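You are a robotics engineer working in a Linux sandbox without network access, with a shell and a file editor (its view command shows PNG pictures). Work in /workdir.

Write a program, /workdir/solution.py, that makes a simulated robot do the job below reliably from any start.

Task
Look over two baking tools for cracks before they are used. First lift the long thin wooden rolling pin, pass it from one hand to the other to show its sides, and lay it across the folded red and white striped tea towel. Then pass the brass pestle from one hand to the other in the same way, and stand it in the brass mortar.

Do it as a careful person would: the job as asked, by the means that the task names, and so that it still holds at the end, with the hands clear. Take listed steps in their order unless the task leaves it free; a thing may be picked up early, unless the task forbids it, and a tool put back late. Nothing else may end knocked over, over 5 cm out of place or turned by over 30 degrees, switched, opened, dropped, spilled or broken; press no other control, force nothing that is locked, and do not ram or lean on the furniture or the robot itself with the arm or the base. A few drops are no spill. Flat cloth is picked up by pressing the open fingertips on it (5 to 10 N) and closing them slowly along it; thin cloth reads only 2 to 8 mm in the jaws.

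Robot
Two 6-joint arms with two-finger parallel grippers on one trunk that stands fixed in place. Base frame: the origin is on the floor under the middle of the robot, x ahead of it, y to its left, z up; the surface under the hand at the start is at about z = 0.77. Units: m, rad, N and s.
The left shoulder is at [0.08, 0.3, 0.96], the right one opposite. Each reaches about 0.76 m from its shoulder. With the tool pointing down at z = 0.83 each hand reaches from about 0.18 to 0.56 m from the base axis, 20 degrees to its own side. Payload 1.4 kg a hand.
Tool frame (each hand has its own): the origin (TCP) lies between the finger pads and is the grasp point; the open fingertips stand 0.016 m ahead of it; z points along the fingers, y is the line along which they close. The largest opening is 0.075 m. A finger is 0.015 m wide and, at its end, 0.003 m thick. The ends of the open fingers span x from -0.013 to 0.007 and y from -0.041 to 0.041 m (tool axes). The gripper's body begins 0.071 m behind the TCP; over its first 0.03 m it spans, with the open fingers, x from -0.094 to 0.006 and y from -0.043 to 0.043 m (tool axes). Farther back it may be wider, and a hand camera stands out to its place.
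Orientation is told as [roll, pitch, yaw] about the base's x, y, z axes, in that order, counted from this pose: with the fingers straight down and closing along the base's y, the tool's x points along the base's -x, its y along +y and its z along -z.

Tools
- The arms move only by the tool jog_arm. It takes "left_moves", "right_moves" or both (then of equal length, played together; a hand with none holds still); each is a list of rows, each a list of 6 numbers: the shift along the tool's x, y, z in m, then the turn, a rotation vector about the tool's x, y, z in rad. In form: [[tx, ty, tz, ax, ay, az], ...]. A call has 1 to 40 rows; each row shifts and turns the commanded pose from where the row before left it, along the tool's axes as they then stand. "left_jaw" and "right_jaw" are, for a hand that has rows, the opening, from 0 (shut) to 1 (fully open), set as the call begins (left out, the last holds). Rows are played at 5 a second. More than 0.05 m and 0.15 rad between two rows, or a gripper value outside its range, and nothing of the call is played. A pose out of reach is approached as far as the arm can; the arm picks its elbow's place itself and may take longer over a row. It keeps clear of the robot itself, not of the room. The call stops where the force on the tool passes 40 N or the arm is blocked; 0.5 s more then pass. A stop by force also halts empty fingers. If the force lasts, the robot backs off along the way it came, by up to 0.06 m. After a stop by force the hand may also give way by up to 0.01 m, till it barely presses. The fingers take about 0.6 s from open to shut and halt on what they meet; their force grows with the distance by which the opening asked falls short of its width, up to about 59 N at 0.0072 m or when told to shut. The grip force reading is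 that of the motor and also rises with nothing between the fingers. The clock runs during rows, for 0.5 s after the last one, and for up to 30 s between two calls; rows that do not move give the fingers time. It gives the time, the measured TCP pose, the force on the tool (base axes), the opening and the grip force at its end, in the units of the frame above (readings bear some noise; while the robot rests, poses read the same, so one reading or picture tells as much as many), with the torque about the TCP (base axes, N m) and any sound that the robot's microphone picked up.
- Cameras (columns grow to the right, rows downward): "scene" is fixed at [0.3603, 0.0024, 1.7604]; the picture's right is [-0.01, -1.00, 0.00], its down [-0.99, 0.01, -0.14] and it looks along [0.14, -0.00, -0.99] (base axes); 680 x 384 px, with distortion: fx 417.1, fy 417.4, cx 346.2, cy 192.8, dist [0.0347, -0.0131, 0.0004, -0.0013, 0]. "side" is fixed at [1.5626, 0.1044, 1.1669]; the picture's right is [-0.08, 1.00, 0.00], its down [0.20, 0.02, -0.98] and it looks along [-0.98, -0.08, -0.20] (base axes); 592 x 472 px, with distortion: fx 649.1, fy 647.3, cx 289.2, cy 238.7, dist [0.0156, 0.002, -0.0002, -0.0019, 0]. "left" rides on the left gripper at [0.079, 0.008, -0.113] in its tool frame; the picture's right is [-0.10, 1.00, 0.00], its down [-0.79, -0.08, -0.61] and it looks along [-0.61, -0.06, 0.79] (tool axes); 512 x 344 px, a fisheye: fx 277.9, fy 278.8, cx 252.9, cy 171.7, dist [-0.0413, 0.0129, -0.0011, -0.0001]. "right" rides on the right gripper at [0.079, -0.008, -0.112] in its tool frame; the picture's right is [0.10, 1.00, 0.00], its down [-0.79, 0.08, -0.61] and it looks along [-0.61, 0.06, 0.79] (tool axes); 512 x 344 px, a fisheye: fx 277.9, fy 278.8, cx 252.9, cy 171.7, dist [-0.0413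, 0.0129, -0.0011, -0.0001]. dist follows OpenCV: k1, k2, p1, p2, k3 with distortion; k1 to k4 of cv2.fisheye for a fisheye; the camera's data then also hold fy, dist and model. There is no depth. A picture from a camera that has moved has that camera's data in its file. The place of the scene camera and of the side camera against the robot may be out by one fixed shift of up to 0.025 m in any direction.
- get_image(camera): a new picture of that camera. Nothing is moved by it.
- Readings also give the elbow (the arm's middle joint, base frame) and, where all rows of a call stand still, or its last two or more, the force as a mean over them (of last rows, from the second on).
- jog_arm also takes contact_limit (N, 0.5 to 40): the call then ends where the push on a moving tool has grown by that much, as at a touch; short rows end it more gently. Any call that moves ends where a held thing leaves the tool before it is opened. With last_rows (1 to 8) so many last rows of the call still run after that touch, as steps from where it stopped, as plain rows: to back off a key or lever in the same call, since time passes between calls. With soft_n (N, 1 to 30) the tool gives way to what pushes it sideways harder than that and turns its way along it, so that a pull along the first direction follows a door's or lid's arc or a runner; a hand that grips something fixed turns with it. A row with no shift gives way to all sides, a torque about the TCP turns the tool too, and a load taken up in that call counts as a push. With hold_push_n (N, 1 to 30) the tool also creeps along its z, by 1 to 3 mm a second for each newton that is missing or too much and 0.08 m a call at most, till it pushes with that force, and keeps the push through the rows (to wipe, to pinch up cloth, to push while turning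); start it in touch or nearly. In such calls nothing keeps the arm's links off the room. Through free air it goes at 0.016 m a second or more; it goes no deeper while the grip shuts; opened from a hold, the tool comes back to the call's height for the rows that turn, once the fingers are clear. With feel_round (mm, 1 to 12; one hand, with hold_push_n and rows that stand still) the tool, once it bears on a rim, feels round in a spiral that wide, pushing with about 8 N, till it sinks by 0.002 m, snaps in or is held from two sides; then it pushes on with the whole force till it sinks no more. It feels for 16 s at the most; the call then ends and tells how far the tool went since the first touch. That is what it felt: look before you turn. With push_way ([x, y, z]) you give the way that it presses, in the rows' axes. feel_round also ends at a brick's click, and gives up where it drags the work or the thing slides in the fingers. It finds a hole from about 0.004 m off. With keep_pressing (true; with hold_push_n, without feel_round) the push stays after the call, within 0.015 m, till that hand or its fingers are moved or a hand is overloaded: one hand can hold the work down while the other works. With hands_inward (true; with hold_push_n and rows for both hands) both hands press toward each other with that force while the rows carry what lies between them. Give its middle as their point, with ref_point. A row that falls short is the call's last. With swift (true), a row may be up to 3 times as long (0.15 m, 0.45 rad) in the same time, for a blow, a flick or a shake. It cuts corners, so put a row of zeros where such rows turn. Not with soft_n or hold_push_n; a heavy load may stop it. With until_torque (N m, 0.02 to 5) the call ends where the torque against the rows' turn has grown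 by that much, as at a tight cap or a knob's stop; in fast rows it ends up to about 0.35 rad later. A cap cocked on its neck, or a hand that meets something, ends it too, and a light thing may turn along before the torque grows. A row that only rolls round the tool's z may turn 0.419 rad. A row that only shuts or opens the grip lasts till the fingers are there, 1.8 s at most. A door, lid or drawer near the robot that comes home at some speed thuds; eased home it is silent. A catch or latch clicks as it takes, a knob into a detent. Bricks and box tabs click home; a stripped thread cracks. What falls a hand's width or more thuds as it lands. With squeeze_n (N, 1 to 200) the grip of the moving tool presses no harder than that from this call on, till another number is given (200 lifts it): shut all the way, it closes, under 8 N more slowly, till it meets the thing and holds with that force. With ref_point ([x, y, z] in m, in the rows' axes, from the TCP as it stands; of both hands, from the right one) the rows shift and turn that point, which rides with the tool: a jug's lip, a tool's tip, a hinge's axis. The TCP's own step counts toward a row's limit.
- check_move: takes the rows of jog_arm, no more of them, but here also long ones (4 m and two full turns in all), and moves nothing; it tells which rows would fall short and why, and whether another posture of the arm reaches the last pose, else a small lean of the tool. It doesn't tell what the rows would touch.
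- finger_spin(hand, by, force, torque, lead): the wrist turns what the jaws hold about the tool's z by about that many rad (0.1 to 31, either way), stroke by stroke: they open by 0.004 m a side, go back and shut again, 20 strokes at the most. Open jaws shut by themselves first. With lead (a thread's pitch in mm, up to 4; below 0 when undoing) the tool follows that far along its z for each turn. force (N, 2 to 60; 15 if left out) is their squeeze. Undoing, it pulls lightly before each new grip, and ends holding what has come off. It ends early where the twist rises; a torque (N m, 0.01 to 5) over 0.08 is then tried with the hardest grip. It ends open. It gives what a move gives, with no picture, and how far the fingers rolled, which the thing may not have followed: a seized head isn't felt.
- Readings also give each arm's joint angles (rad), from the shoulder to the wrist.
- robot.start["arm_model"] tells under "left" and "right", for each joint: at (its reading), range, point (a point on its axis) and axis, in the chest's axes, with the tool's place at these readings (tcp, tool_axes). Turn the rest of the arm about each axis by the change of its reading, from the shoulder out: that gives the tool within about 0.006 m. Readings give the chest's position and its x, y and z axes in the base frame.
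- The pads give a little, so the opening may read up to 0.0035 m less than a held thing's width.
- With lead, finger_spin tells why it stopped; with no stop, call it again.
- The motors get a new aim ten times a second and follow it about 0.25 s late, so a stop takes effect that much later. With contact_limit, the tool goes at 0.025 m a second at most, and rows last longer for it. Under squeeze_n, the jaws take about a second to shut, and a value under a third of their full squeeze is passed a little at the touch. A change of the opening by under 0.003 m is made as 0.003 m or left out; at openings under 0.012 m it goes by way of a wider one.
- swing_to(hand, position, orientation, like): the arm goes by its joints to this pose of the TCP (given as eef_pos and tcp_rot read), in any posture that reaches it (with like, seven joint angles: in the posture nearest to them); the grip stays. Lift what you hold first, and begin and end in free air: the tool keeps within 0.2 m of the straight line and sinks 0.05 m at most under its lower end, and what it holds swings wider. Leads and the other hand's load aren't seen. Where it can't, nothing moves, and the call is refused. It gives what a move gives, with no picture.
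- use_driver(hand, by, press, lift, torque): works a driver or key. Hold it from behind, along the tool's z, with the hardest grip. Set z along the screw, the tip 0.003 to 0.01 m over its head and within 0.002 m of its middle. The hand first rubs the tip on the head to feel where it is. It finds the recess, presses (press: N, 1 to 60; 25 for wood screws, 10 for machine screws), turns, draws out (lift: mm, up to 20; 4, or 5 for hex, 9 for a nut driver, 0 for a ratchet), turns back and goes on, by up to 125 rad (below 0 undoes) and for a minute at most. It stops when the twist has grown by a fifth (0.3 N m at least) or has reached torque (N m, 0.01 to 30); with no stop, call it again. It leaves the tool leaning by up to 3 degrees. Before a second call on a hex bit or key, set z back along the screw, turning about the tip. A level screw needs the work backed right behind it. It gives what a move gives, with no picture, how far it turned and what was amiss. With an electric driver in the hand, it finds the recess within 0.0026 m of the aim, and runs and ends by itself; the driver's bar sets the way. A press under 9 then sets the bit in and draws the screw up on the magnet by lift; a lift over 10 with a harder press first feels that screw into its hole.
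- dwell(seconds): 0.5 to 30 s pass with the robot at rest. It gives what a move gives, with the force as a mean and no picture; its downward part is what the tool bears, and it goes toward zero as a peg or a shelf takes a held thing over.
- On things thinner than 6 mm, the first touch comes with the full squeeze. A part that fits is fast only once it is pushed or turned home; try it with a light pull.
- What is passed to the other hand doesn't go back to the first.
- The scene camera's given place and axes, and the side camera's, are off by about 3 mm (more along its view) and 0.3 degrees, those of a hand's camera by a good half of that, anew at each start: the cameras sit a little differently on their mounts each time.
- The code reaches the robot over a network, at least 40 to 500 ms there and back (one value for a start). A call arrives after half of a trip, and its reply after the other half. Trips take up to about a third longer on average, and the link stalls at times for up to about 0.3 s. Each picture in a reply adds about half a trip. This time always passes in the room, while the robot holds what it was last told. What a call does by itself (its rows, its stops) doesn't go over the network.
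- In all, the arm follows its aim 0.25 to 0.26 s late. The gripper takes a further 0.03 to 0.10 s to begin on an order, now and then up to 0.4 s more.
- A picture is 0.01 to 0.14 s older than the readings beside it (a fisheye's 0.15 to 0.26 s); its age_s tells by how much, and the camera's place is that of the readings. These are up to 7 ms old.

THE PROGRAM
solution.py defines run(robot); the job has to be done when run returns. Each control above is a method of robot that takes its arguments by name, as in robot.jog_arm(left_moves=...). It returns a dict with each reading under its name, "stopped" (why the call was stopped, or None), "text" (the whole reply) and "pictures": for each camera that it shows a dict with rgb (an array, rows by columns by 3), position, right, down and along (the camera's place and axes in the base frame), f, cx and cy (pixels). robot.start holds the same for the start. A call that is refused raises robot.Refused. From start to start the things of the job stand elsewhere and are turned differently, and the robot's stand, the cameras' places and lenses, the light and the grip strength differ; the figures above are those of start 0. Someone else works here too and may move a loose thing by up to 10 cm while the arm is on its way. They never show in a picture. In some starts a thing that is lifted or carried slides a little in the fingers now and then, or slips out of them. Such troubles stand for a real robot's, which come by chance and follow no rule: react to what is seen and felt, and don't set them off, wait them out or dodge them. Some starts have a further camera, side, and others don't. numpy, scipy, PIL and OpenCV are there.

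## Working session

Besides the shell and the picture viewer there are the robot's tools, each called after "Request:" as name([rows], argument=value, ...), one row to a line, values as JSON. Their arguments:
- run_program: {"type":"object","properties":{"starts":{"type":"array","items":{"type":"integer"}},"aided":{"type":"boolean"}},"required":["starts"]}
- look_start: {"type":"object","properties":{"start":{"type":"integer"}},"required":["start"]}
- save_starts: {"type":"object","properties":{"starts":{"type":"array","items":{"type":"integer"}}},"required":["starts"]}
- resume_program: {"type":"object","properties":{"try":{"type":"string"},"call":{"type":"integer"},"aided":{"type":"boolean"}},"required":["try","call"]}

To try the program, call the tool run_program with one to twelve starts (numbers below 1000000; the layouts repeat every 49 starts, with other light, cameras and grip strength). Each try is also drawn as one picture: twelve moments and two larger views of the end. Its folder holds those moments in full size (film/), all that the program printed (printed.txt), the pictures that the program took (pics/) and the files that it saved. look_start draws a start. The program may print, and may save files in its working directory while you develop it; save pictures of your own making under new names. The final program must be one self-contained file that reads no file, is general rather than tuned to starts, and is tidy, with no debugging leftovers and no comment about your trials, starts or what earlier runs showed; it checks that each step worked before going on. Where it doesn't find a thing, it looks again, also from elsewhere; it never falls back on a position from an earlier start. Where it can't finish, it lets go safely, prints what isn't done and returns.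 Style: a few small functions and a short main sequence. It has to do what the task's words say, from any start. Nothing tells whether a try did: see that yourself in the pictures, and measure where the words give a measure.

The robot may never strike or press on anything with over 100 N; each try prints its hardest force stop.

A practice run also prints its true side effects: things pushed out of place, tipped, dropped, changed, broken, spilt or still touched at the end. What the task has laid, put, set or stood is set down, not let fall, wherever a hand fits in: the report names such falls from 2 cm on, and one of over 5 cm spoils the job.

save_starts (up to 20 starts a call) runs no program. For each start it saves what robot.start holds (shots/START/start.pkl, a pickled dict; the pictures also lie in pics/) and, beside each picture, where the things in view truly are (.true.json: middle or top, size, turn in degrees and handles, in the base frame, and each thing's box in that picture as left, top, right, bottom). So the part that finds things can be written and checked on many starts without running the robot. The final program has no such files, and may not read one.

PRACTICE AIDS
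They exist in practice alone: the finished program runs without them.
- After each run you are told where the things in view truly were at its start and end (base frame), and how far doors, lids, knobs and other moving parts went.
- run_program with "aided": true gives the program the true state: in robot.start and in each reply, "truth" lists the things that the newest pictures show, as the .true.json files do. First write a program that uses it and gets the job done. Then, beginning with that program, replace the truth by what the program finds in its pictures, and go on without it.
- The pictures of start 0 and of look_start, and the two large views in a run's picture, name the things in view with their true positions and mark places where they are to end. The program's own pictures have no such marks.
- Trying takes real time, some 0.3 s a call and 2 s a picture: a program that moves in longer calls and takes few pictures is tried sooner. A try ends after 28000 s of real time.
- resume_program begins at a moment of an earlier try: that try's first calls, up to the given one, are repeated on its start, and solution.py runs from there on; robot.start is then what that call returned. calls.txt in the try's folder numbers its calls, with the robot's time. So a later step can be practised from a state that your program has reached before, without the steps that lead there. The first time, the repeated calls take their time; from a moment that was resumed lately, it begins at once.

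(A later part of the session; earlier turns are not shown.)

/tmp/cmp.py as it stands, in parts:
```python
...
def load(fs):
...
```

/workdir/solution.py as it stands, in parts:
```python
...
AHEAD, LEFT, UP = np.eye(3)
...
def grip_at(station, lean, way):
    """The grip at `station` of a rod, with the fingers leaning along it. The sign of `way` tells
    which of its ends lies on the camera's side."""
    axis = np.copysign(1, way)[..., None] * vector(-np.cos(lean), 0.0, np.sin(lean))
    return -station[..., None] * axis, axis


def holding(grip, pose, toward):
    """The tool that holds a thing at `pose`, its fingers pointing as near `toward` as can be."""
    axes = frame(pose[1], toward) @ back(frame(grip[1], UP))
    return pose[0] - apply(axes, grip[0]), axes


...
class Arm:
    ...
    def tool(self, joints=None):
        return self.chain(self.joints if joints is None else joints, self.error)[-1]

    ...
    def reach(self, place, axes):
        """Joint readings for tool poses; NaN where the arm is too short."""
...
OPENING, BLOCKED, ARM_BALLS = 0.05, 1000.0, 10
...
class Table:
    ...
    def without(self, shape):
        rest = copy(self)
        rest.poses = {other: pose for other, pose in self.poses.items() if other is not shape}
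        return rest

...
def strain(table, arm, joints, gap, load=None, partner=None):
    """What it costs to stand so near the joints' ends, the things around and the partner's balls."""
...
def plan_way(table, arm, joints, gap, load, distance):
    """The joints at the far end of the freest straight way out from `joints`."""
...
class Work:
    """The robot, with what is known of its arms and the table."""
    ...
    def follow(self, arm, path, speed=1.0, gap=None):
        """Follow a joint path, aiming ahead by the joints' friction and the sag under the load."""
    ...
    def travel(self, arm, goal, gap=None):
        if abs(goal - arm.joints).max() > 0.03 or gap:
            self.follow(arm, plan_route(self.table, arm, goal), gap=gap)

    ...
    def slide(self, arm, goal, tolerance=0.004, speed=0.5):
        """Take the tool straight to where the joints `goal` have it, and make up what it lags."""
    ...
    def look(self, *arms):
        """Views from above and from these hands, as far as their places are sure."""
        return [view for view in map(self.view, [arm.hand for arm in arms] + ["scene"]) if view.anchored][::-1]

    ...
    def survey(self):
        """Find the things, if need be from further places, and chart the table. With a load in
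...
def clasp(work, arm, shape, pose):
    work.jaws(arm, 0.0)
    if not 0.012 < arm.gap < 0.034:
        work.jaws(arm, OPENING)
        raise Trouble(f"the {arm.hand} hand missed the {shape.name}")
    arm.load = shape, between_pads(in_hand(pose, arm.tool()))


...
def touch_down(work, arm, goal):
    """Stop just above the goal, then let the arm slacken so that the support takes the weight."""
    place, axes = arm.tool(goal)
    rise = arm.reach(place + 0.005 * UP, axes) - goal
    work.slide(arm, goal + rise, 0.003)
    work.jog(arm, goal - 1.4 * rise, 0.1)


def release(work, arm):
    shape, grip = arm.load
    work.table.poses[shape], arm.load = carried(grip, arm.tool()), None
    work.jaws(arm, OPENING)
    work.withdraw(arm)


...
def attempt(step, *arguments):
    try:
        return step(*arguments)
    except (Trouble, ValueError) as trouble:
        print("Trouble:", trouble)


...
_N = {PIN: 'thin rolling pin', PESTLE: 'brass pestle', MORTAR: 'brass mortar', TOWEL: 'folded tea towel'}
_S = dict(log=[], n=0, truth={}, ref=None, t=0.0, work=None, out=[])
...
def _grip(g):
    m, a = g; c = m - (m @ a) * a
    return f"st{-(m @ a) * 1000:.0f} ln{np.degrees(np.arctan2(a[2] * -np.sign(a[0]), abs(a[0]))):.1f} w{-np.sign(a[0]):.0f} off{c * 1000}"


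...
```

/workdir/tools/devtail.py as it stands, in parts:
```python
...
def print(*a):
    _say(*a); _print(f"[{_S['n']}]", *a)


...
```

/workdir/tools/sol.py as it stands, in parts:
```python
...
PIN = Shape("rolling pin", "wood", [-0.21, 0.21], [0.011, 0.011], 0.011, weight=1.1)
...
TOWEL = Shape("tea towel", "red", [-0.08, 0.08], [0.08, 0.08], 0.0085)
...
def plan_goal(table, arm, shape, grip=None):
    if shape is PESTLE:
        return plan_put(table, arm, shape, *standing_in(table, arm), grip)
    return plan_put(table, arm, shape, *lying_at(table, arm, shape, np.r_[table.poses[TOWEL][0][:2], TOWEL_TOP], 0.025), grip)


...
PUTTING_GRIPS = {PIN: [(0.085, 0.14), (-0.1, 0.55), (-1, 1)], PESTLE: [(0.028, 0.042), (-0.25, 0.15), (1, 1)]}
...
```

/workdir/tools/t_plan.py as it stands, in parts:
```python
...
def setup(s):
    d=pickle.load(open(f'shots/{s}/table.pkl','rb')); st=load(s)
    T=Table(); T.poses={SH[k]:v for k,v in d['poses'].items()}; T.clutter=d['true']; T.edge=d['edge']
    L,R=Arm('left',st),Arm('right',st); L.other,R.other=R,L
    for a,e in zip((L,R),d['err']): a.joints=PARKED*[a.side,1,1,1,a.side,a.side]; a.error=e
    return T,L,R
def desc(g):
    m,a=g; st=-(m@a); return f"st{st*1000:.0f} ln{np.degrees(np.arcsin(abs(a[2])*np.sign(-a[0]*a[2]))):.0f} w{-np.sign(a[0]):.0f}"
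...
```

```bash
cd /workdir; export OMP_NUM_THREADS=1; cat tools/t_plan.py; cat tools/devtail.py; cat tools/build.py
```

```text
import sys,time,pickle; sys.path.insert(0,'tools')
from lib import load
from sol import *
np.set_printoptions(precision=2,suppress=True,linewidth=200)
SH={s.name:s for s in (PIN,PESTLE,MORTAR,TOWEL)}
def setup(s):
    d=pickle.load(open(f'shots/{s}/table.pkl','rb')); st=load(s)
    T=Table(); T.poses={SH[k]:v for k,v in d['poses'].items()}; T.clutter=d['true']; T.edge=d['edge']
    L,R=Arm('left',st),Arm('right',st); L.other,R.other=R,L
    for a,e in zip((L,R),d['err']): a.joints=PARKED*[a.side,1,1,1,a.side,a.side]; a.error=e
    return T,L,R
def desc(g):
    m,a=g; st=-(m@a); return f"st{st*1000:.0f} ln{np.degrees(np.arcsin(abs(a[2])*np.sign(-a[0]*a[2]))):.0f} w{-np.sign(a[0]):.0f}"
def room(T,a,q,gap,load=None,partner=None):
    b=a.balls(q,gap); r=T.room(b)
    return r[:-2*len(FINGER)].min()*1000, np.minimum(q-LIMITS[0],LIMITS[1]-q).min()
if __name__=='__main__':
  for s in map(int,sys.argv[1:]):
    T,L,R=setup(s)
    for sh in (PIN,PESTLE):
        t0=time.time()
        for a in (L,R): a.joints=PARKED*[a.side,1,1,1,a.side,a.side]; a.load=None; a.gap=.075
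        take={a:plan_take(T,a,sh,*LIFTING_GRIPS[sh]) for a in (L,R)}; pose=T.poses.pop(sh)
        goal={a:plan_goal(T,a,sh) for a in (L,R)}
        g=min((L,R),key=lambda a:take[a][0]+goal[a.other][0]); k=g.other
        o=f"{s:2d} {sh.name[:3]} take {take[L][0]:.0f}/{take[R][0]:.0f} goal {goal[L][0]:.0f}/{goal[R][0]:.0f} {g.hand[0]}"
        try:
            g.joints=take[g][1]; grip=in_hand(pose,g.tool()); g.gap=.02
            if sh is PIN and grip[0]@grip[1]<0: grip=grip[0],-grip[1]
            g.load=sh,grip; o+=' | '+desc(grip)+' r%.0f sl%.2f'%room(T,g,g.joints,OPENING)
            g.joints=plan_way(T,g,g.joints,g.gap,g.load,0.11)
            c,q,grip2=goal[k]; o+=' | '+desc(grip2)+' r%.0f sl%.2f'%room(T,k,q,OPENING)
            gv,tk=plan_meeting(T,g,grip2); p,ax=carried(grip,g.tool(gv))
            o+=f" | meet {p} {ax} gap{apart(g.balls(gv,.02),k.balls(tk,OPENING)).min()*1000:.0f} sl{room(T,g,gv,.02)[1]:.2f},{room(T,k,tk,.02)[1]:.2f}"
            plan_route(T,g,gv); g.joints=gv; g.load=None; k.joints=tk; k.load=sh,grip2; k.gap=.02; g.gap=OPENING
            g.joints=plan_way(T,g,g.joints,g.gap,None,0.08); pk=PARKED*[g.side,1,1,1,g.side,g.side]; plan_route(T,g,pk); g.joints=pk
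            sq=plan_way(T,k,q,.02,k.load,.09); plan_route(T,k,sq)
            T.poses[sh]=carried(grip2,k.tool(q)); o+=f" | put{T.poses[sh][0]-T.poses[TOWEL if sh is PIN else MORTAR][0]}{T.poses[sh][1]}"
        except Trouble as e: o+=' TROUBLE '+str(e)
        print(o,f'{time.time()-t0:.0f}s',flush=True)


# ================================================================ development only
import pickle as _pk, time as _tm, traceback as _tb
np.set_printoptions(precision=1, suppress=True, linewidth=200)
_N = {PIN: 'thin rolling pin', PESTLE: 'brass pestle', MORTAR: 'brass mortar', TOWEL: 'folded tea towel'}
_S = dict(log=[], n=0, truth={}, ref=None, t=0.0, work=None, out=[])


def _say(*a):
    _S['out'].append(f"[{_S['n']:3d} {_S['t']:5.1f}] " + ' '.join(str(x) for x in a))


class _Proxy:
    def __init__(s, robot):
        s.robot, s.start, s.Refused = robot, robot.start, robot.Refused
        s.note(robot.start)
        _S['log'].append(dict(kind='start', reply=robot.start))

    def note(s, r):
        _S['t'] = r.get('time', _S['t'])
        t = r.get('truth') or []
        for x in (t['things'] if isinstance(t, dict) else t):
            _S['truth'][x['name']] = x

    def jog_arm(s, **k):
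        r = s.robot.jog_arm(**k); _S['n'] += 1; s.note(r); w = _S['work']
        _S['log'].append(dict(kind='jog', n=_S['n'], args=k, reply={a: b for a, b in r.items() if a != 'pictures'},
                              aim=[a.aim for a in w.arms], err=[a.error.copy() for a in w.arms],
                              load=[a.load and (a.load[0].name, a.load[1]) for a in w.arms]))
        if r['stopped'] or 'as far' in r['text'] or 'sound' in r['text'].lower() or 'thud' in r['text']:
            _say('!!', r['text'].split('time:')[0][:300].replace('\n', ' '), r.get('sound'))
        return r

    def get_image(s, **k):
        r = s.robot.get_image(**k); _S['n'] += 1; s.note(r); w = _S['work']
        _S['log'].append(dict(kind='pic', n=_S['n'], args=k, reply=r, err=[a.error.copy() for a in w.arms],
                              joints=[a.joints.copy() for a in w.arms], gap=[a.gap for a in w.arms],
                              load=[a.load and (a.load[0].name, a.load[1]) for a in w.arms],
                              poses={a.name: b for a, b in w.table.poses.items()}))
        return r


def _cmp(shape, pose):
    t = _S['truth'].get(_N[shape])
    o = f"{shape.name[:3]}{(pose[0] * 1000).round().astype(int)}"
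    if shape is not MORTAR:
        o += f"h{np.degrees(np.arctan2(pose[1][1], pose[1][0])):.0f} s{np.degrees(np.arcsin(pose[1][2].clip(-1, 1))):.1f}"
    if t is None:
        return o
    if _S['ref'] is None and shape is MORTAR:
        _S['ref'] = (pose[0] - t['centre']) * [1, 1, 0]
    return o + f" err{(pose[0] - t['centre'] - (0 if _S['ref'] is None else _S['ref'])) * 1000} tilt{t['tilt']}"


def _wrap(owner, name, after):
    f = getattr(owner, name) if owner else globals()[name]

    def g(*a, **k):
        r = f(*a, **k); o = after(r, *a, **k)
        if o: _say(name, o)
        return r
    setattr(owner, name, g) if owner else globals().__setitem__(name, g)


def _grip(g):
    m, a = g; c = m - (m @ a) * a
    return f"st{-(m @ a) * 1000:.0f} ln{np.degrees(np.arctan2(a[2] * -np.sign(a[0]), abs(a[0]))):.1f} w{-np.sign(a[0]):.0f} off{c * 1000}"


def _held(r, w, arm, *a):
    return f"{arm.hand} gap{arm.gap * 1000:.1f} {_grip(arm.load[1])} " + _cmp(arm.load[0], carried(arm.load[1], arm.tool())) if arm.load else None


def _force(arm):
    return np.array([x for x in _S['log'] if x['kind'] == 'jog'][-1]['reply'][arm.hand + '_force'])


_wrap(Work, 'find', lambda r, w, v, shapes: ' | '.join(_cmp(s, w.table.poses[s]) if s in w.table.poses else 'NO ' + s.name for s in sorted(shapes, key=lambda s: s is not MORTAR)))
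_wrap(None, 'register', lambda r, *a: 'none' if r is None else f"{r[0] * 1000}{np.degrees(twist(r[1]))}")
_wrap(None, 'check_grip', _held)
_wrap(None, 'clasp', _held)
_wrap(None, 'fit', lambda r, shape, pose, spread, views, *a: f"{shape.name[:3]} m{r[1]:.2f}" if r[1] < 0.85 or len(a) > 1 else None)
_wrap(None, 'check_place', lambda r, w, shape, v: f"{r * 1000:.1f} " + _cmp(shape, w.table.poses[shape]))
_wrap(Work, 'slide', lambda r, w, arm, goal, *a: f"{arm.hand} miss{(arm.tool()[0] - arm.tool(goal)[0]) * 1000}{np.degrees(twist(arm.tool()[1] @ arm.tool(goal)[1].T))} F{_force(arm)}")
_wrap(None, 'touch_down', lambda r, w, arm, goal: f"miss{(arm.tool()[0] - arm.tool(goal)[0]) * 1000} F{_force(arm)} " + _held(r, w, arm))
_wrap(None, 'plan_route', lambda r, t, arm, goal: f"{arm.hand} to{(arm.tool(goal)[0] * 1000).round()} worst{strain(t, arm, r[1:-1], arm.gap, arm.load, arm.other.body()).max():.1f}")
_wrap(None, 'plan_take', lambda r, t, arm, shape, *a: f"{arm.hand} {r[0]:.1f}")
_wrap(None, 'plan_goal', lambda r, t, arm, shape, *a: f"{arm.hand} {r[0]:.1f} {_grip(r[2])}")
_init, _print = Work.__init__, print


def _work_init(w, robot):
    _S['work'] = w; _init(w, robot)


def print(*a):
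    _say(*a); _print(f"[{_S['n']}]", *a)


Work.__init__, _run = _work_init, run


def run(robot):
    t0 = _tm.process_time()
    try:
        _run(_Proxy(robot))
    except Exception:
        print(_tb.format_exc())
    finally:
        _print('calls', _S['n'], 'time', _S['t'], 'cpu', round(_tm.process_time() - t0))
        open('dev.txt', 'w').write('\n'.join(_S['out']) + '\n')
        _pk.dump(_S['log'], open('log.pkl', 'wb'))
import sys
src=''.join(open('/workdir/src/'+f).read() for f in ('a_head.py','b_kin.py','c_see.py','d_plan.py','e_act.py'))
open('/workdir/tools/sol.py','w').write(src)
if len(sys.argv)>1: open('/workdir/solution.py','w').write(src+(open('/workdir/tools/devtail.py').read() if sys.argv[1]=='dev' else ''))
```

```bash
cd /workdir; cat src/c_see.py
```

```text
# ---------------------------------------------------------------- pictures

CELL = 0.0025
GRID = np.stack(np.meshgrid(np.arange(0.1, 1.05, CELL), np.arange(-0.65, 0.6, CELL), indexing="ij"), -1)


def disc(size):
    return cv2.getStructuringElement(cv2.MORPH_ELLIPSE, (int(size) | 1, int(size) | 1))


def morph(image, operation, size):
    return cv2.morphologyEx(image.astype(np.float32), operation, disc(size))


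def blur(image, sigma):
    return cv2.GaussianBlur(image.astype(np.float32), (0, 0), sigma)


class View:
    """A picture with its camera, and its colours as log ratios to the cloth's white."""

    def __init__(self, picture):
        self.place = np.array(picture["position"], float)
        self.axes = np.array([picture["right"], picture["down"], picture["along"]], float).T
        self.focal = np.array([picture["f"], picture.get("fy", picture["f"])])
        self.centre = np.array([picture["cx"], picture["cy"]])
        self.lens = np.r_[picture.get("dist", []), np.zeros(5)][:5]
        self.fisheye, self.anchored = picture.get("model") == "fisheye", True
        rgb = blur(picture["rgb"], 0.6) + 6
        pale = (rgb.min(2) > 0.72 * rgb.max(2)) & (rgb.min(2) > 0.5 * np.percentile(rgb, 90))
        tone = np.log(rgb / np.median(rgb[pale] if pale.any() else rgb.reshape(-1, 3), 0))
        self.red, self.yellow, self.light = tone[..., 0] - tone[..., 1], tone[..., 1] - tone[..., 2], tone[..., 1]
        self.sight = self.unproject(np.indices(rgb.shape[1::-1]).T.astype(float))
        self.hidden = (self.light < -0.7) & (abs(self.red) < 0.2) & (self.yellow < 0.15)

    def bend(self, angle):
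        return np.polyval(np.r_[self.lens[3::-1], 1], angle ** 2)

    def project(self, points):
        x, y, z = np.moveaxis((points - self.place) @ self.axes, -1, 0)
        if self.fisheye:
            radius = np.hypot(x, y) + 1e-12
            angle = np.minimum(np.arctan2(radius, z), 1.5)
            return vector(x, y) * (angle * self.bend(angle) / radius)[..., None] * self.focal + self.centre
        k1, k2, p1, p2, k3 = self.lens
        x, y = np.clip([x, y] / np.maximum(z, 1e-3), -1.3, 1.3)
        q = x * x + y * y
        gain = 1 + q * (k1 + q * (k2 + q * k3)) + 2 * (p1 * y + p2 * x)
        return vector(x * gain + p2 * q, y * gain + p1 * q) * self.focal + self.centre

    def unproject(self, pixels):
        """Rays in the camera's axes."""
        plane = (pixels - self.centre) / self.focal
        if self.fisheye:
            angle = radius = length(plane) + 1e-12
            for _ in range(4):
                angle = radius / self.bend(angle)
            return np.dstack([plane * (np.sin(angle) / radius)[..., None], np.cos(angle)])
        plane = cv2.undistortPoints(plane.reshape(-1, 1, 2), np.eye(3), self.lens).reshape(plane.shape)
        return unit(vector(plane[..., 0], plane[..., 1], 1.0))

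    def carry(self, pivot, shift, turn):
        self.place, self.axes = pivot + shift + turn @ (self.place - pivot), turn @ self.axes

    def covered(self, balls):
        """The pixels that look at any of the balls."""
        towards = (balls[:, :3] - self.place) @ self.axes
        clear = length(towards) > balls[:, 3] + 0.03
        tangent = np.sqrt(length(towards[clear]) ** 2 - balls[clear, 3] ** 2)
        return (self.sight.astype(np.float32) @ (towards[clear].T / tangent).astype(np.float32) > 1).any(-1)

    def from_above(self, image, z):
        """The image laid onto GRID at height z; zero where the camera does not see it well."""
        points = vector(GRID[..., 0], GRID[..., 1], z)
        uv = self.project(points).astype(np.float32)
        steep = length(points - self.place) < 3 * (self.place[2] - z)
        return cv2.remap(image.astype(np.float32), uv[..., 0], uv[..., 1], cv2.INTER_LINEAR) * steep

    def evidence(self, colour, scale=0.0, slender=False):
        """+1 where the colour shows, -1 where it does not, 0 where the view is blocked. Streaks of
        glare tell nothing either, nor do wide patches if the thing is slender. `scale` is in px/m."""
        hue = self.red / np.maximum(self.yellow, 0.01)
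        wood = ramp(self.yellow, 0.06, 0.2) * ramp(hue, 0.6, 0.75) * ramp(hue, 1.9, 1.4)
        brass = ramp(self.yellow, 0.1, 0.3) * ramp(hue, -0.15, 0.0) * ramp(hue, 0.7, 0.55)
        red = ramp(self.red - np.maximum(self.yellow, 0), 0.3, 0.6)
        match, blocked = {"wood": wood, "brass": brass, "red": red}[colour], self.hidden
        if colour == "brass":
            match = morph(match, cv2.MORPH_CLOSE, 7 if self.fisheye else 3)
            blocked = blocked | (self.light > 0.35) | binary_fill_holes(match > 0.5)
        if colour == "red":
            blocked = blocked | (np.maximum(wood, brass) > 0.5)
        blocked = (blocked | (morph(match > 0.5, cv2.MORPH_CLOSE, 0.011 * scale) > 0)) & (match < 0.5)
        if slender:
            blocked |= morph(match > 0.5, cv2.MORPH_OPEN, 0.047 * scale) > 0
        fringe = (morph(match > 0.5, cv2.MORPH_DILATE, 0.012 * scale) > 0) & (match < 0.5)
        return ((2 * match - 1) * ~blocked * (1 - 0.6 * fringe)).astype(np.float32)


def on_table(place, rays):
    """Where rays meet the table, as complex numbers."""
    points = place + rays * ((TABLE - place[..., 2:]) / np.minimum(rays[..., 2:], -0.02))
    return points[..., 0] + 1j * points[..., 1]


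# ---------------------------------------------------------------- the tablecloth

def dot_rays(view):
    """Rays to the red dots of the tablecloth."""
    bump = morph(blur(view.red - 0.6 * np.maximum(view.yellow, 0), 0.5), cv2.MORPH_TOPHAT, 41 if view.fisheye else 13)
    count, labels, boxes, _ = cv2.connectedComponentsWithStats((bump > 0.25).astype(np.uint8))
    dots = []
    for label, (x, y, w, h, area) in enumerate(boxes):
        if not 6 <= area <= 1500 or min(x, y, bump.shape[1] - x - w, bump.shape[0] - y - h) == 0:
            continue
        box = np.s_[y:y + h, x:x + w]
        rays, weights = view.sight[box][labels[box] == label] @ view.axes.T, bump[box][labels[box] == label] - 0.2
        points = on_table(view.place, rays)
        narrow, wide = 4 * np.sqrt(abs(np.linalg.eigvalsh(np.cov(points.real, points.imag))))
        if rays[:, 2].max() < -0.12 and narrow > 0.007 and wide < min(0.026, 2.2 * narrow):
            dots.append(unit(weights @ rays))
    return np.reshape(dots, (-1, 3))


def find_lattice(view):
    """Step and origin (complex numbers) of the square lattice of dots, or None."""
    dots = on_table(view.place, dot_rays(view))
    if len(dots) < 20:
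        return None
    points, middle = vector(dots.real, dots.imag), dots.mean()
    gaps, nearest = cKDTree(points).query(points, 5)
    steps, pitch = (dots[nearest[:, 1:]] - dots[:, None]).ravel(), np.median(gaps[:, 1:3])
    step = pitch * np.exp(0.25j * np.angle(np.sum(steps[abs(abs(steps) / pitch - 1) < 0.1] ** 4)))
    cells = (dots[np.argsort(abs(dots - middle))[:25]] - middle) / step
    phase = np.angle(np.exp(2j * np.pi * vector(cells.real, cells.imag)).sum(0)) / (2 * np.pi)
    origin = middle + step * complex(*phase)
    for reach in (0.25, 0.4, 0.8):
        cells = (dots - origin) / step
        good = (abs(cells - np.round(cells)) < 0.1) & (abs(dots - origin) < reach)
        if good.sum() < 6:
            return None
        step, origin = np.polyfit(np.round(cells[good]), dots[good], 1)
    return step, origin


def register(view, lattice, pivot, spread):
    """The shift and the turn about `pivot` that put the view's dots on the lattice, with their
    covariance, or None. `spread` is the likely size of the turn."""
    step, origin = lattice
    rays = dot_rays(view)
    rays = rays[abs(on_table(view.place, rays) - complex(*view.place[:2])) < 0.6]
    if len(rays) < 8:
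        return None

    def cast(x):
        R = spin(x[..., 3:])
        place, turned = (pivot + x[..., :3] + apply(R, view.place - pivot))[..., None, :], rays @ back(R)
        return place, turned, (on_table(place, turned) - origin) / step

    def misses(x, cells):
        place, turned, _ = cast(x)
        nodes = np.round(cells) * step + origin
        return (unit(vector(nodes.real, nodes.imag, TABLE) - place) - turned) * view.focal[0]

    tries = np.random.default_rng(0).normal(size=(8000, 6)) * [0, 0, 0.004, spread, spread, 1.4 * spread]
    cells = cast(tries)[2]
    waves = np.exp(2j * np.pi * np.stack([cells.real, cells.imag])) @ -rays[:, 2]
    best = np.argmax(abs(waves).sum(0))
    slip = complex(*np.angle(waves[:, best])) / (2 * np.pi) * step
    x = tries[best] - [slip.real, slip.imag, 0, 0, 0, 0]
    for _ in range(3):
        cells = cast(x)[2]
        result = least_squares(lambda y: np.r_[misses(y, cells).ravel(), y / spread / np.repeat([0.6, 2], 3)],
                               x, loss="cauchy", f_scale=1.5, x_scale=0.01)
        x = result.x
    if (length(misses(x, cast(x)[2])) < 1.5).sum() < max(8, 0.6 * len(rays)) or length(x[:3]) > spread:
        return None
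    return x[:3], spin(x[3:]), np.linalg.inv(result.jac.T @ result.jac)


def bare_cloth(views, lattice):
    """The cells of GRID in which some view shows the cloth's pattern."""
    cells = (GRID[..., 0] + 1j * GRID[..., 1] - lattice[1]) / lattice[0]
    label = (cells.real % 1 * 24).astype(int) % 24 * 24 + (cells.imag % 1 * 24).astype(int) % 24
    plain = [view.from_above((abs(view.yellow) < 0.12) & ~view.hidden, TABLE) > 0.9 for view in views]

    def detail(maps):
        return np.dstack([(layer - blur(layer, 3)).clip(-0.05, 0.05) for layer in maps])

    def common(one, other):
        return blur((one * other).sum(-1), 3) + 1e-4

    maps = [[view.from_above(layer, TABLE) for layer in (view.red, 0.4 * view.light)] for view in views]
    pattern = detail([labelled_median(layer[plain[0]], label[plain[0]], np.arange(24 * 24))[label] for layer in maps[0]])
    alike = [common(seen, pattern) > 0.7 * np.sqrt(common(seen, seen) * common(pattern, pattern)) for seen in map(detail, maps)]
    return np.logical_and(alike, plain).any(0)


# ---------------------------------------------------------------- finding things

RESTING = np.array([0.02, 0.02, 0.001, 0.004, 0.004, 0.2])
STANDING = np.array([0.01, 0.01, 0.003, 0.2, 0.2, 0.2])
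HELD = np.array([0.008, 0.003, 0.008, 0.025, 0.1, 0.025])
SEEN = 0.25


def depth_inside(shape, middle, axis, place, rays):
    """How far (m) each ray passes inside the outline of a turned thing."""
    s, r = np.array(shape.s)[:, None], np.array(shape.r)[:, None]
    offset, cos = middle - place, rays @ axis
    sin = np.sqrt(np.maximum(1 - cos ** 2, 1e-6))
    aside = abs(rays @ np.cross(axis, offset)) / sin
    along = (cos * (rays @ offset) - axis @ offset) / sin
    body = np.minimum(np.interp(along / sin, shape.s, shape.r) - aside, s[-1] * sin - abs(along))
    squash = r * np.maximum(abs(cos), 0.02)
    x, y = aside / r, (along - s * sin) / squash
    size = np.hypot(x, y)
    return np.maximum(body, ((1 - size) * size / (np.hypot(x / r, y / squash) + 1e-9)).max(0))


def clues(view, shape, point, others):
    """The view's evidence for a thing near `point`, without the other things of its colour."""
    distance = np.clip(length(point - view.place), 0.1, 0.2 if view.fisheye else None)
    evidence = view.evidence(shape.colour, view.focal[0] / distance, shape is PIN)
    for other, pose in others.items():
        if other is not shape and other.colour == shape.colour:
            near = view.covered(np.r_[pose[0], other.s[-1] + 0.03][None])
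            evidence[near] *= depth_inside(other, *pose, view.place, view.sight[near] @ view.axes.T) < -0.003
    return evidence


def sighting(view, evidence, shape, pose):
    """The camera's place, rays near the thing's expected outline, the evidence of each, and their
    spacing at the thing."""
    near, stride = view.covered(rod_balls(shape, pose) + [0, 0, 0, 0.03]) & (evidence != 0), 1 + view.fisheye
    if view.fisheye:
        near[::2] = near[:, ::2] = False
    return view.place, view.sight[near] @ view.axes.T, evidence[near], stride * length(pose[0] - view.place) / view.focal[0]


def fit(shape, pose, spread, views, others, axes=np.eye(3)):
    """Fit a thing's outline to the views, from `pose`. `spread` holds the likely shifts along and
    turns about `axes`. Returns the pose and its merit: about 1 for each view that shows all of it."""
    def moved(x):
        return pose[0] + axes @ (x * spread)[:3], spin(axes @ (x * spread)[3:]) @ pose[1]

    x, maps = np.zeros(6), [clues(view, shape, pose[0], others) for view in views]
    for soft in (0.006, 0.003, 0.0):
        seen = [sighting(view, evidence, shape, moved(x)) for view, evidence in zip(views, maps)]

        def misfit(y):
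            trial = moved(y)
            return np.concatenate([(np.tanh(depth_inside(shape, *trial, place, rays) / max(soft, min(spacing, 0.003))) - shows)
                                   * min(spacing / 0.006, 0.4) for place, rays, shows, spacing in seen] + [y])

        x = least_squares(misfit, x, max_nfev=10, ftol=1e-4, xtol=1e-3).x
    inside = np.concatenate([shows[depth_inside(shape, *moved(x), place, rays) > 0] * spacing ** 2
                             for place, rays, shows, spacing in seen])
    return moved(x), np.minimum(inside, 2.5 * inside).sum() / (4 * np.mean(shape.r) * shape.s[-1])


def likeliest(shape, poses, doubts, views, others):
    """The one of many poses that lies on most of the thing's colour, less its doubt."""
    ring = np.array([[s, 0.6 * r * y, 0.6 * r * z, 0] for s, _, _, r in rod_balls(shape, (0 * UP, AHEAD))
                     for y, z in ((-1, 0), (1, 0), (0, -1), (0, 1))])
    points, point = placed(ring, poses[0], frame(poses[1], UP + 1e-3 * LEFT))[..., :3], poses[0][np.argmin(doubts)]
    scores = sum(cv2.remap(clues(view, shape, point, others), view.project(points).astype(np.float32), None, cv2.INTER_LINEAR)
                 for view in views)
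    best = np.argmax(scores.mean(1) - doubts)
    return poses[0][best], poses[1][best]


def search(evidence, shape, headings, bonus=0.0):
    """Best (score, place, heading) for a thing's footprint in a map over GRID."""
    offsets = np.arange(-int(1.5 * shape.s[-1] / CELL) - 4, int(1.5 * shape.s[-1] / CELL) + 5) * CELL
    best = (-np.inf,)
    for heading in headings:
        cells = (offsets[:, None] + 1j * offsets) * np.exp(-1j * heading)
        stencil = abs(cells) < 0.045 if shape is MORTAR else abs(cells.imag) < np.interp(cells.real, shape.s, shape.r, 0, 0)
        score = cv2.filter2D(evidence, -1, stencil.astype(np.float32) / stencil.sum(), borderType=cv2.BORDER_CONSTANT) + bonus
        if score.max() > best[0]:
            best = score.max(), GRID[np.unravel_index(score.argmax(), score.shape)], heading
    return best


def find_towel(views, before):
    """The pose of the striped square, or None. Later views only fill in what the earlier ones
    do not show, and the pose from before stands unless another fits clearly better."""
    total = np.zeros(GRID.shape[:2], np.float32)
    for view in views:
        evidence = view.from_above(view.evidence("red"), TOWEL_TOP)
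        stripes = morph(evidence, cv2.MORPH_CLOSE, 0.022 / CELL)
        striped = morph((stripes > 0.5) & (evidence < 0), cv2.MORPH_DILATE, 0.05 / CELL)
        total += np.where(stripes > 0, stripes * striped, stripes * (0.3 if view.fisheye else 1)) * (1 - abs(total))
    distance = 0.0 if before is None else length(GRID - before[0][:2])
    score, place, heading = search(total, TOWEL, np.radians(np.arange(0, 90, 5)), -ramp(distance, 0.13, 0.5))
    if before is not None and total[on_towel(vector(GRID[..., 0], GRID[..., 1], TABLE), before)].mean() > max(score - 0.1, 0.05):
        return before
    return (np.r_[place, TABLE + TOWEL.height], level(heading)) if score > 0.4 else None


def on_towel(point, towel, margin=0.0):
    return abs((point - towel[0]) @ frame(towel[1], UP))[..., :2].max(-1) < TOWEL.s[-1] - margin


def find_resting(shape, view, views, others):
    """Fits to the views of the mortar or a lying rod, at the likeliest place in one of them."""
    z, stride = TABLE + shape.height, {PIN: 2, PESTLE: 5, MORTAR: 180}[shape]
    evidence = view.from_above(view.evidence(shape.colour, view.focal[0] / (view.place[2] - z), shape is not MORTAR), z)
    score, place, heading = search(evidence, shape, np.radians(np.arange(0, 180, stride)))
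    middle = np.r_[place, z]
    if shape is not MORTAR and TOWEL in others and on_towel(middle, others[TOWEL]):
        middle += (view.place - middle) * (TOWEL_TOP - TABLE) / (view.place[2] - z)
    guesses = {MORTAR: [UP], PIN: [level(heading)], PESTLE: [level(heading), -level(heading)]}[shape]
    return [fit(shape, (middle, axis), RESTING, views, others) for axis in guesses if score > 0.2]


def find_standing(views, others):
    """The best fit of the pestle in the mortar, upright or leaning on the rim."""
    foot = np.r_[others[MORTAR][0][:2], MORTAR_FLOOR]
    lean, heading = (part.ravel() for part in np.meshgrid(np.arange(0, 1, 0.1), np.radians(np.arange(0, 360, 6))))
    axes = unit(UP + lean[:, None] * level(heading))
    guess = likeliest(PESTLE, (foot + PESTLE.s[-1] * axes, axes), 0.1 * lean, views, others)
    pose, merit = fit(PESTLE, guess, STANDING, views, others)
    return pose, 1.5 * merit * (length(pose[0] + PESTLE.s[0] * pose[1] - foot) < 0.035)


def between_pads(grip):
    """The nearest grip that the pads allow."""
    middle, axis = grip[0] * [1, 0, 1], unit(grip[1] * [1, 0, 1])
    aside = middle - (middle @ axis) * axis
    return middle - aside * (1 - 0.008 / max(length(aside), 0.008)), axis


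def find_held(shape, grip, tool, views, others):
    """The grip as it is seen, or None: the rod may have slid or swung between the pads."""
    lean, slid = (part.ravel() for part in np.meshgrid(np.arange(-100, 101) * 0.015, np.arange(-4, 5) * 0.01))
    middle, axis = between_pads(grip)
    grips = apply(about(1, lean), middle + slid[:, None] * axis), apply(about(1, lean), axis)
    in_the_way = apart(rod_balls(shape, grips), np.array(COVER[5]) / 1000).min(1) < -0.005
    guess = likeliest(shape, carried(grips, tool), 0.3 * abs(lean) ** 0.5 + 3 * abs(slid) + in_the_way, views, others)
    kept, found = (fit(shape, pose, HELD, views, others, tool[1]) for pose in (carried((middle, axis), tool), guess))
    pose, merit = found if found[1] > kept[1] + 0.15 else kept
    return in_hand(pose, tool) if merit > SEEN else None


def locate(shape, views, others, before):
    """The pose of a thing that is not held, or None. Where it was before is preferred a little."""
    if shape is TOWEL:
        return find_towel(views, before)
    fits = []
    if before is not None:
        pose, merit = fit(shape, before, RESTING, views, others)
        fits.append((pose, merit + 0.2 * (length(pose[0] - before[0]) < 0.015)))
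    if shape is PESTLE and MORTAR in others:
        fits.append(find_standing(views, others))
    for view in views:
        fits += find_resting(shape, view, views, others)
        if any(merit > 0.8 for _, merit in fits):
            break
    pose, merit = max(fits, key=lambda found: found[1], default=(None, 0.0))
    return pose if merit > SEEN else None
```

```bash
cd /workdir; export OMP_NUM_THREADS=1; python tools/build.py; cat > /tmp/w.py <<'E'
import sys; sys.path.insert(0,'tools')
from t_plan import *
import sol
for s in map(int,sys.argv[1:]):
    T,L,R=setup(s); T.poses.pop(PIN); o=f"{s:2d} tow{T.poses[TOWEL][0][:2]}"
    for way in (1,-1):
        sol.PUTTING_GRIPS[PIN][2]=(way,way)
        for a in (L,R):
            c,q,g=plan_goal(T,a,PIN); o+=f" | {a.hand[0]} {min(c,999):4.0f} {desc(g):16s}"
    print(o,flush=True)
E
(python /tmp/w.py $(seq 0 24) > /tmp/w1.txt &  python /tmp/w.py $(seq 25 48) > /tmp/w2.txt; wait); cat /tmp/w1.txt /tmp/w2.txt
```

```text
 0 tow[ 0.44 -0.17] | l   18 st119 ln5 w1     | r   14 st113 ln5 w1     | l   15 st115 ln18 w-1   | r   15 st116 ln16 w-1  
 1 tow[ 0.5  -0.23] | l   24 st111 ln-6 w1    | r   14 st112 ln20 w1    | l   15 st115 ln22 w-1   | r   14 st115 ln19 w-1  
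 2 tow[ 0.53 -0.21] | l   32 st136 ln-1 w1    | r   15 st114 ln24 w1    | l   16 st123 ln32 w-1   | r   15 st116 ln16 w-1  
 3 tow[ 0.54 -0.15] | l   25 st114 ln-5 w1    | r   14 st110 ln13 w1    | l   15 st117 ln21 w-1   | r   15 st117 ln17 w-1  
 4 tow[ 0.66 -0.08] | l   28 st131 ln-6 w1    | r   20 st122 ln-5 w1    | l   16 st120 ln30 w-1   | r   15 st115 ln21 w-1  
 5 tow[ 0.51 -0.23] | l   24 st131 ln-5 w1    | r   14 st113 ln16 w1    | l   15 st117 ln26 w-1   | r   15 st118 ln7 w-1   
 6 tow[ 0.48 -0.26] | l   23 st121 ln-5 w1    | r   14 st112 ln17 w1    | l   15 st117 ln25 w-1   | r   14 st116 ln17 w-1  
 7 tow[ 0.53 -0.19] | l   23 st124 ln-4 w1    | r   14 st113 ln14 w1    | l   15 st115 ln24 w-1   | r   14 st115 ln21 w-1  
 8 tow[ 0.51 -0.23] | l   29 st132 ln-6 w1    | r   17 st112 ln-5 w1    | l   16 st116 ln25 w-1   | r   15 st116 ln16 w-1  
 9 tow[ 0.57 -0.19] | l   32 st126 ln-4 w1    | r   14 st115 ln13 w1    | l   15 st116 ln26 w-1   | r   15 st116 ln15 w-1  
10 tow[ 0.47 -0.25] | l   25 st124 ln-4 w1    | r   14 st114 ln14 w1    | l   16 st122 ln31 w-1   | r   15 st119 ln9 w-1   
11 tow[ 0.47 -0.3 ] | l  999 st113 ln13 w1    | r   14 st113 ln16 w1    | l   17 st127 ln32 w-1   | r   14 st116 ln17 w-1  
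12 tow[ 0.47 -0.2 ] | l   21 st121 ln2 w1     | r   14 st113 ln13 w1    | l   15 st116 ln21 w-1   | r   15 st115 ln16 w-1  
13 tow[ 0.69 -0.  ] | l   28 st124 ln-5 w1    | r   27 st125 ln-6 w1    | l   15 st115 ln28 w-1   | r   15 st119 ln30 w-1  
14 tow[0.69 0.03] | l   21 st122 ln-5 w1    | r   31 st124 ln-6 w1    | l   16 st121 ln26 w-1   | r   15 st117 ln27 w-1  
15 tow[ 0.5  -0.27] | l   26 st120 ln-2 w1    | r   14 st113 ln20 w1    | l   16 st119 ln31 w-1   | r   14 st115 ln16 w-1  
16 tow[ 0.46 -0.21] | l   21 st128 ln-6 w1    | r   15 st117 ln12 w1    | l   15 st117 ln19 w-1   | r   15 st115 ln18 w-1  
17 tow[ 0.63 -0.25] | l  999 st113 ln13 w1    | r   17 st117 ln3 w1     | l  999 st113 ln13 w-1   | r   14 st115 ln17 w-1  
18 tow[ 0.43 -0.2 ] | l   19 st105 ln6 w1     | r   14 st111 ln16 w1    | l   15 st117 ln21 w-1   | r   14 st116 ln11 w-1  
19 tow[ 0.49 -0.33] | l  999 st113 ln13 w1    | r   14 st115 ln10 w1    | l   18 st131 ln32 w-1   | r   15 st117 ln16 w-1  
20 tow[ 0.5  -0.22] | l   25 st131 ln-6 w1    | r   15 st114 ln18 w1    | l   15 st114 ln26 w-1   | r   15 st115 ln18 w-1  
21 tow[ 0.62 -0.17] | l   38 st107 ln-6 w1    | r   16 st118 ln8 w1     | l   17 st122 ln30 w-1   | r   14 st116 ln18 w-1  
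22 tow[ 0.5  -0.25] | l   31 st130 ln-5 w1    | r   15 st120 ln5 w1     | l   15 st118 ln28 w-1   | r   15 st116 ln18 w-1  
23 tow[ 0.44 -0.28] | l   25 st112 ln-6 w1    | r   14 st111 ln15 w1    | l   16 st110 ln28 w-1   | r   15 st118 ln8 w-1   
24 tow[ 0.58 -0.29] | l  999 st113 ln13 w1    | r   17 st122 ln14 w1    | l  999 st113 ln13 w-1   | r   17 st118 ln15 w-1  
25 tow[ 0.46 -0.22] | l   21 st125 ln-5 w1    | r   14 st113 ln15 w1    | l   16 st117 ln23 w-1   | r   15 st113 ln9 w-1   
26 tow[ 0.59 -0.09] | l   23 st129 ln-6 w1    | r   16 st117 ln11 w1    | l   15 st114 ln26 w-1   | r   15 st115 ln18 w-1  
27 tow[ 0.55 -0.23] | l   33 st122 ln-5 w1    | r   15 st113 ln14 w1    | l   16 st123 ln32 w-1   | r   15 st117 ln17 w-1  
28 tow[ 0.47 -0.22] | l   20 st108 ln-6 w1    | r   14 st117 ln18 w1    | l   15 st115 ln27 w-1   | r   15 st115 ln10 w-1  
29 tow[ 0.43 -0.19] | l   21 st117 ln1 w1     | r   14 st114 ln13 w1    | l   15 st119 ln23 w-1   | r   15 st116 ln12 w-1  
30 tow[ 0.46 -0.23] | l   20 st130 ln-5 w1    | r   14 st112 ln19 w1    | l   15 st115 ln21 w-1   | r   14 st115 ln19 w-1  
31 tow[ 0.53 -0.35] | l  999 st113 ln13 w1    | r   17 st117 ln18 w1    | l  999 st113 ln13 w-1   | r   17 st115 ln19 w-1  
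32 tow[ 0.38 -0.12] | l   16 st114 ln12 w1    | r   14 st112 ln18 w1    | l   15 st118 ln7 w-1    | r   15 st118 ln15 w-1  
33 tow[ 0.48 -0.33] | l  999 st113 ln13 w1    | r   14 st111 ln12 w1    | l   21 st133 ln31 w-1   | r   15 st117 ln12 w-1  
34 tow[ 0.45 -0.36] | l  999 st113 ln13 w1    | r   14 st114 ln14 w1    | l   24 st137 ln32 w-1   | r   15 st117 ln11 w-1  
35 tow[ 0.63 -0.25] | l  999 st113 ln13 w1    | r   16 st121 ln-0 w1    | l  999 st113 ln13 w-1   | r   15 st117 ln18 w-1  
36 tow[0.71 0.06] | l   24 st125 ln-3 w1    | r  999 st113 ln13 w1    | l   18 st130 ln32 w-1   | r   15 st118 ln31 w-1  
37 tow[ 0.47 -0.34] | l  999 st113 ln13 w1    | r   15 st111 ln21 w1    | l   17 st129 ln32 w-1   | r   15 st118 ln13 w-1  
38 tow[ 0.58 -0.25] | l  999 st113 ln13 w1    | r   16 st117 ln4 w1     | l   17 st124 ln32 w-1   | r   16 st118 ln17 w-1  
39 tow[ 0.49 -0.23] | l   28 st128 ln-5 w1    | r   15 st116 ln16 w1    | l   15 st114 ln25 w-1   | r   15 st121 ln15 w-1  
40 tow[ 0.45 -0.14] | l   16 st116 ln-4 w1    | r   14 st113 ln18 w1    | l   15 st114 ln17 w-1   | r   14 st116 ln18 w-1  
41 tow[ 0.48 -0.2 ] | l   25 st135 ln-6 w1    | r   15 st116 ln14 w1    | l   15 st119 ln22 w-1   | r   15 st116 ln18 w-1  
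42 tow[ 0.57 -0.28] | l  999 st113 ln13 w1    | r   15 st115 ln9 w1     | l   24 st135 ln32 w-1   | r   15 st119 ln20 w-1  
43 tow[ 0.62 -0.22] | l  999 st113 ln13 w1    | r   15 st117 ln4 w1     | l   17 st134 ln32 w-1   | r   14 st114 ln21 w-1  
44 tow[ 0.56 -0.19] | l   32 st139 ln-6 w1    | r   15 st110 ln16 w1    | l   16 st117 ln31 w-1   | r   15 st120 ln15 w-1  
45 tow[ 0.58 -0.1 ] | l   25 st118 ln-6 w1    | r   15 st110 ln9 w1     | l   15 st115 ln19 w-1   | r   15 st116 ln20 w-1  
46 tow[ 0.51 -0.17] | l   23 st114 ln-5 w1    | r   15 st111 ln27 w1    | l   15 st116 ln26 w-1   | r   15 st116 ln16 w-1  
47 tow[ 0.5  -0.24] | l   23 st117 ln-6 w1    | r   15 st111 ln19 w1    | l   16 st118 ln25 w-1   | r   15 st117 ln8 w-1   
48 tow[ 0.5  -0.32] | l  999 st113 ln13 w1    | r   15 st114 ln14 w1    | l   22 st134 ln32 w-1   | r   15 st115 ln13 w-1  
```

```bash
cd /workdir; export OMP_NUM_THREADS=1; cat > tools/exp_sag.py <<'E'


def _run(robot):
    work = Work(robot)
    for _ in range(4):
        attempt(advance, work)
        if PIN in work.receivers and PIN in work.table.poses: break
    arm = work.arms[1]
    def sag():
        t = _S['truth'][_N[PIN]]; return np.round(t['foot_top_z'], 3).tolist()
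    tests = [(0.12, 0.3, -1, 0), (0.15, 0.3, -1, 0), (0.18, 0.3, -1, 0), (0.18, 0.3, 1, 0), (0.18, 0.0, -1, 0), (0.18, 0.3, -1, -0.005), (0.15, 0.52, -1, 0), (0.15, 0.52, -1, -0.005), (0.18, 0.52, -1, -0.005), (0.195, 0.3, 1, 0)]
    for station, lean, way, depth in tests:
        try:
            work.survey()
            pose = work.table.poses[PIN]; rest = work.table.without(PIN)
            m, a = grip_at(np.array(station), np.array(lean), np.array(way)); grip = (m + depth * UP, a)
            opts = [(strain(rest, arm, q[None], OPENING)[0], sgn, q) for sgn in (1, -1) for q in [arm.reach(*holding(grip, (pose[0], sgn * pose[1]), -UP))]]
            c, sgn, goal = min(opts, key=lambda o: o[0])
            if c > BLOCKED:
                print('skip', station, lean, way, depth); continue
            work.travel(arm, plan_way(work.table, arm, goal, OPENING, None, 0.08), OPENING)
            work.look(arm)
            goal = arm.reach(*holding(grip, (pose[0], sgn * pose[1]), -UP))
            work.slide(arm, goal, 0.002)
            clasp(work, arm, PIN, (pose[0], sgn * pose[1]))
            o = [_grip(arm.load[1])]
            place, axes = arm.tool(goal)
            work.slide(arm, arm.reach(place + 0.1 * UP, axes), 0.02); o.append(sag())
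            for _ in range(2):
                work.follow(arm, np.array([arm.reach(place + z * UP + y * LEFT, axes) for z, y in ((0.1, 0), (0.2, 0.05), (0.1, 0.1), (0.2, 0.05), (0.1, 0))])); o.append(sag())
            print(station, lean, way, depth, *o)
            touch_down(work, arm, goal); release(work, arm)
        except Trouble as t:
            print('T', t)
            if arm.load: touch_down(work, arm, goal); release(work, arm)
E
python tools/build.py dev; cat tools/exp_sag.py >> solution.py
```

```text
(no output)
```

Request:
run_program(starts=[18,12], aided=true)

```text
start 18: the program ran to its end; ended at 268 s after 105 calls; force stops 0; side effects: none; picture: runs/017_start18/film.png
truly, at the start (base frame, m): thin rolling pin middle [0.549, -0.027, 0.781], turned 136.0 degrees; folded tea towel middle [0.45, -0.198, 0.778], turned -178.0 degrees; brass pestle middle [0.7, 0.134, 0.784], turned 45.0 degrees; brass mortar middle [0.65, 0.028, 0.808], turned 179.0 degrees; side stand middle [4.015, 1.639, 0.36], turned -45.0 degrees; paste bowl middle [0.566, -0.424, 0.795], turned 45.0 degrees; sponge middle [0.269, -0.481, 0.786]; red pepper middle [0.403, -0.536, 0.789], turned 50.0 degrees; red pepper middle [0.437, -0.57, 0.789], turned 47.0 degrees; red pepper middle [0.349, -0.59, 0.789], turned 44.0 degrees; enamel tray middle [0.41, -0.597, 0.78], turned 45.0 degrees; red pepper middle [0.47, -0.604, 0.789], turned 47.0 degrees; red pepper middle [0.385, -0.622, 0.789], turned 44.0 degrees; bean pot middle [0.721, -0.325, 0.8], turned 45.0 degrees; red pepper middle [0.419, -0.656, 0.789], turned 39.0 degrees; tea spoon middle [0.735, -0.467, 0.772], turned 45.0 degrees
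truly, at the end (base frame, m): thin rolling pin middle [0.451, -0.199, 0.797], turned -176.0 degrees; folded tea towel middle [0.45, -0.198, 0.778], turned -178.0 degrees; brass pestle middle [0.7, 0.134, 0.784], turned 45.0 degrees; brass mortar middle [0.65, 0.028, 0.808], turned 179.0 degrees; side stand middle [4.015, 1.639, 0.36], turned -45.0 degrees; sponge middle [0.269, -0.481, 0.786]; red pepper middle [0.403, -0.536, 0.789], turned 50.0 degrees; red pepper middle [0.349, -0.59, 0.789], turned 44.0 degrees; red pepper middle [0.437, -0.57, 0.789], turned 47.0 degrees; enamel tray middle [0.41, -0.597, 0.78], turned 45.0 degrees; red pepper middle [0.385, -0.622, 0.789], turned 44.0 degrees; paste bowl middle [0.566, -0.424, 0.795], turned 45.0 degrees; red pepper middle [0.47, -0.604, 0.789], turned 47.0 degrees; red pepper middle [0.419, -0.656, 0.789], turned 39.0 degrees
[44] skip 0.12 0.3 -1 0
[49] skip 0.15 0.3 -1 0
[54] skip 0.18 0.3 -1 0
[59] skip 0.18 0.3 1 0
[74] 0.18 0.0 -1 0 st181 ln-0.3 w-1 off[ 0.   0.  -1.2] [0.877, 0.912] [0.768, 0.924] [0.768, 0.923]
[85] skip 0.18 0.3 -1 -0.005
[90] skip 0.15 0.52 -1 0
[95] skip 0.15 0.52 -1 -0.005
[100] skip 0.18 0.52 -1 -0.005
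[105] skip 0.195 0.3 1 0
calls 105 time 266.1 cpu 99

start 12: the program ran to its end; ended at 654 s after 241 calls; force stops 0; side effects: none; picture: runs/017_start12/film.png
truly, at the start (base frame, m): thin rolling pin middle [0.421, 0.071, 0.781], turned -142.0 degrees; folded tea towel middle [0.458, -0.202, 0.778], turned 49.0 degrees; brass pestle middle [0.594, 0.028, 0.784], turned 45.0 degrees; brass mortar middle [0.666, -0.173, 0.808], turned -98.0 degrees; side stand middle [3.909, 1.533, 0.36], turned -45.0 degrees; paste bowl middle [0.46, -0.53, 0.795], turned 45.0 degrees; bean pot middle [0.615, -0.431, 0.8], turned 45.0 degrees; small steel bowl middle [0.714, -0.332, 0.79], turned 45.0 degrees; red pepper middle [0.297, -0.642, 0.789], turned 50.0 degrees; tea spoon middle [0.629, -0.573, 0.772], turned 45.0 degrees; red pepper middle [0.331, -0.676, 0.789], turned 47.0 degrees; garlic clove middle [0.736, -0.111, 0.777], turned 125.0 degrees; red pepper middle [0.364, -0.711, 0.789], turned 47.0 degrees; enamel tray middle [0.304, -0.703, 0.78], turned 45.0 degrees; red pepper middle [0.243, -0.696, 0.789], turned 44.0 degrees; garlic clove middle [0.76, -0.086, 0.777], turned 145.0 degrees
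truly, at the end (base frame, m): thin rolling pin middle [0.453, -0.221, 0.797], turned -45.0 degrees; folded tea towel middle [0.459, -0.203, 0.778], turned 49.0 degrees; brass pestle middle [0.594, 0.028, 0.784], turned 45.0 degrees; brass mortar middle [0.666, -0.173, 0.808], turned -98.0 degrees; side stand middle [3.909, 1.533, 0.36], turned -45.0 degrees; garlic clove middle [0.736, -0.111, 0.777], turned 125.0 degrees
[51] 0.12 0.3 -1 0 st121 ln17.1 w-1 off[-0.6  0.  -2. ] [0.882, 0.91] [0.808, 0.931] [0.805, 0.929]
[71] 0.15 0.3 -1 0 st150 ln17.2 w-1 off[-0.3  0.  -1.1] [0.768, 0.929] [0.768, 0.932] [0.768, 0.931]
[92] 0.18 0.3 -1 0 st180 ln17.1 w-1 off[-0.   0.  -0.2] [0.768, 0.92] [0.768, 0.921] [0.768, 0.92]
[112] 0.18 0.3 1 0 st180 ln17.2 w1 off[-0.3  0.  -0.9] [0.846, 0.91] [0.828, 0.908] [0.823, 0.91]
[131] 0.18 0.0 -1 0 st180 ln-0.1 w-1 off[ 0.   0.  -1.6] [0.882, 0.909] [0.881, 0.908] [0.88, 0.908]
[153] 0.18 0.3 -1 -0.005 st178 ln17.0 w-1 off[-1.9  0.  -6.1] [0.879, 0.908] [0.875, 0.906] [0.874, 0.906]
[172] 0.15 0.52 -1 0 st150 ln29.6 w-1 off[0.1 0.  0.2] [0.878, 0.906] [0.768, 0.928] [0.768, 0.927]
[193] 0.15 0.52 -1 -0.005 st148 ln29.8 w-1 off[-3.2  0.  -5.6] [0.803, 0.924] [0.768, 0.933] [0.768, 0.934]
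[214] 0.18 0.52 -1 -0.005 st177 ln29.9 w-1 off[-2.9  0.  -5.1] [0.768, 0.921] [0.768, 0.923] [0.768, 0.922]
[235] 0.195 0.3 1 0 st197 ln17.3 w1 off[-0.1  0.  -0.4] [0.795, 0.907] [0.768, 0.908] [0.768, 0.91]
calls 241 time 653.9 cpu 108
```

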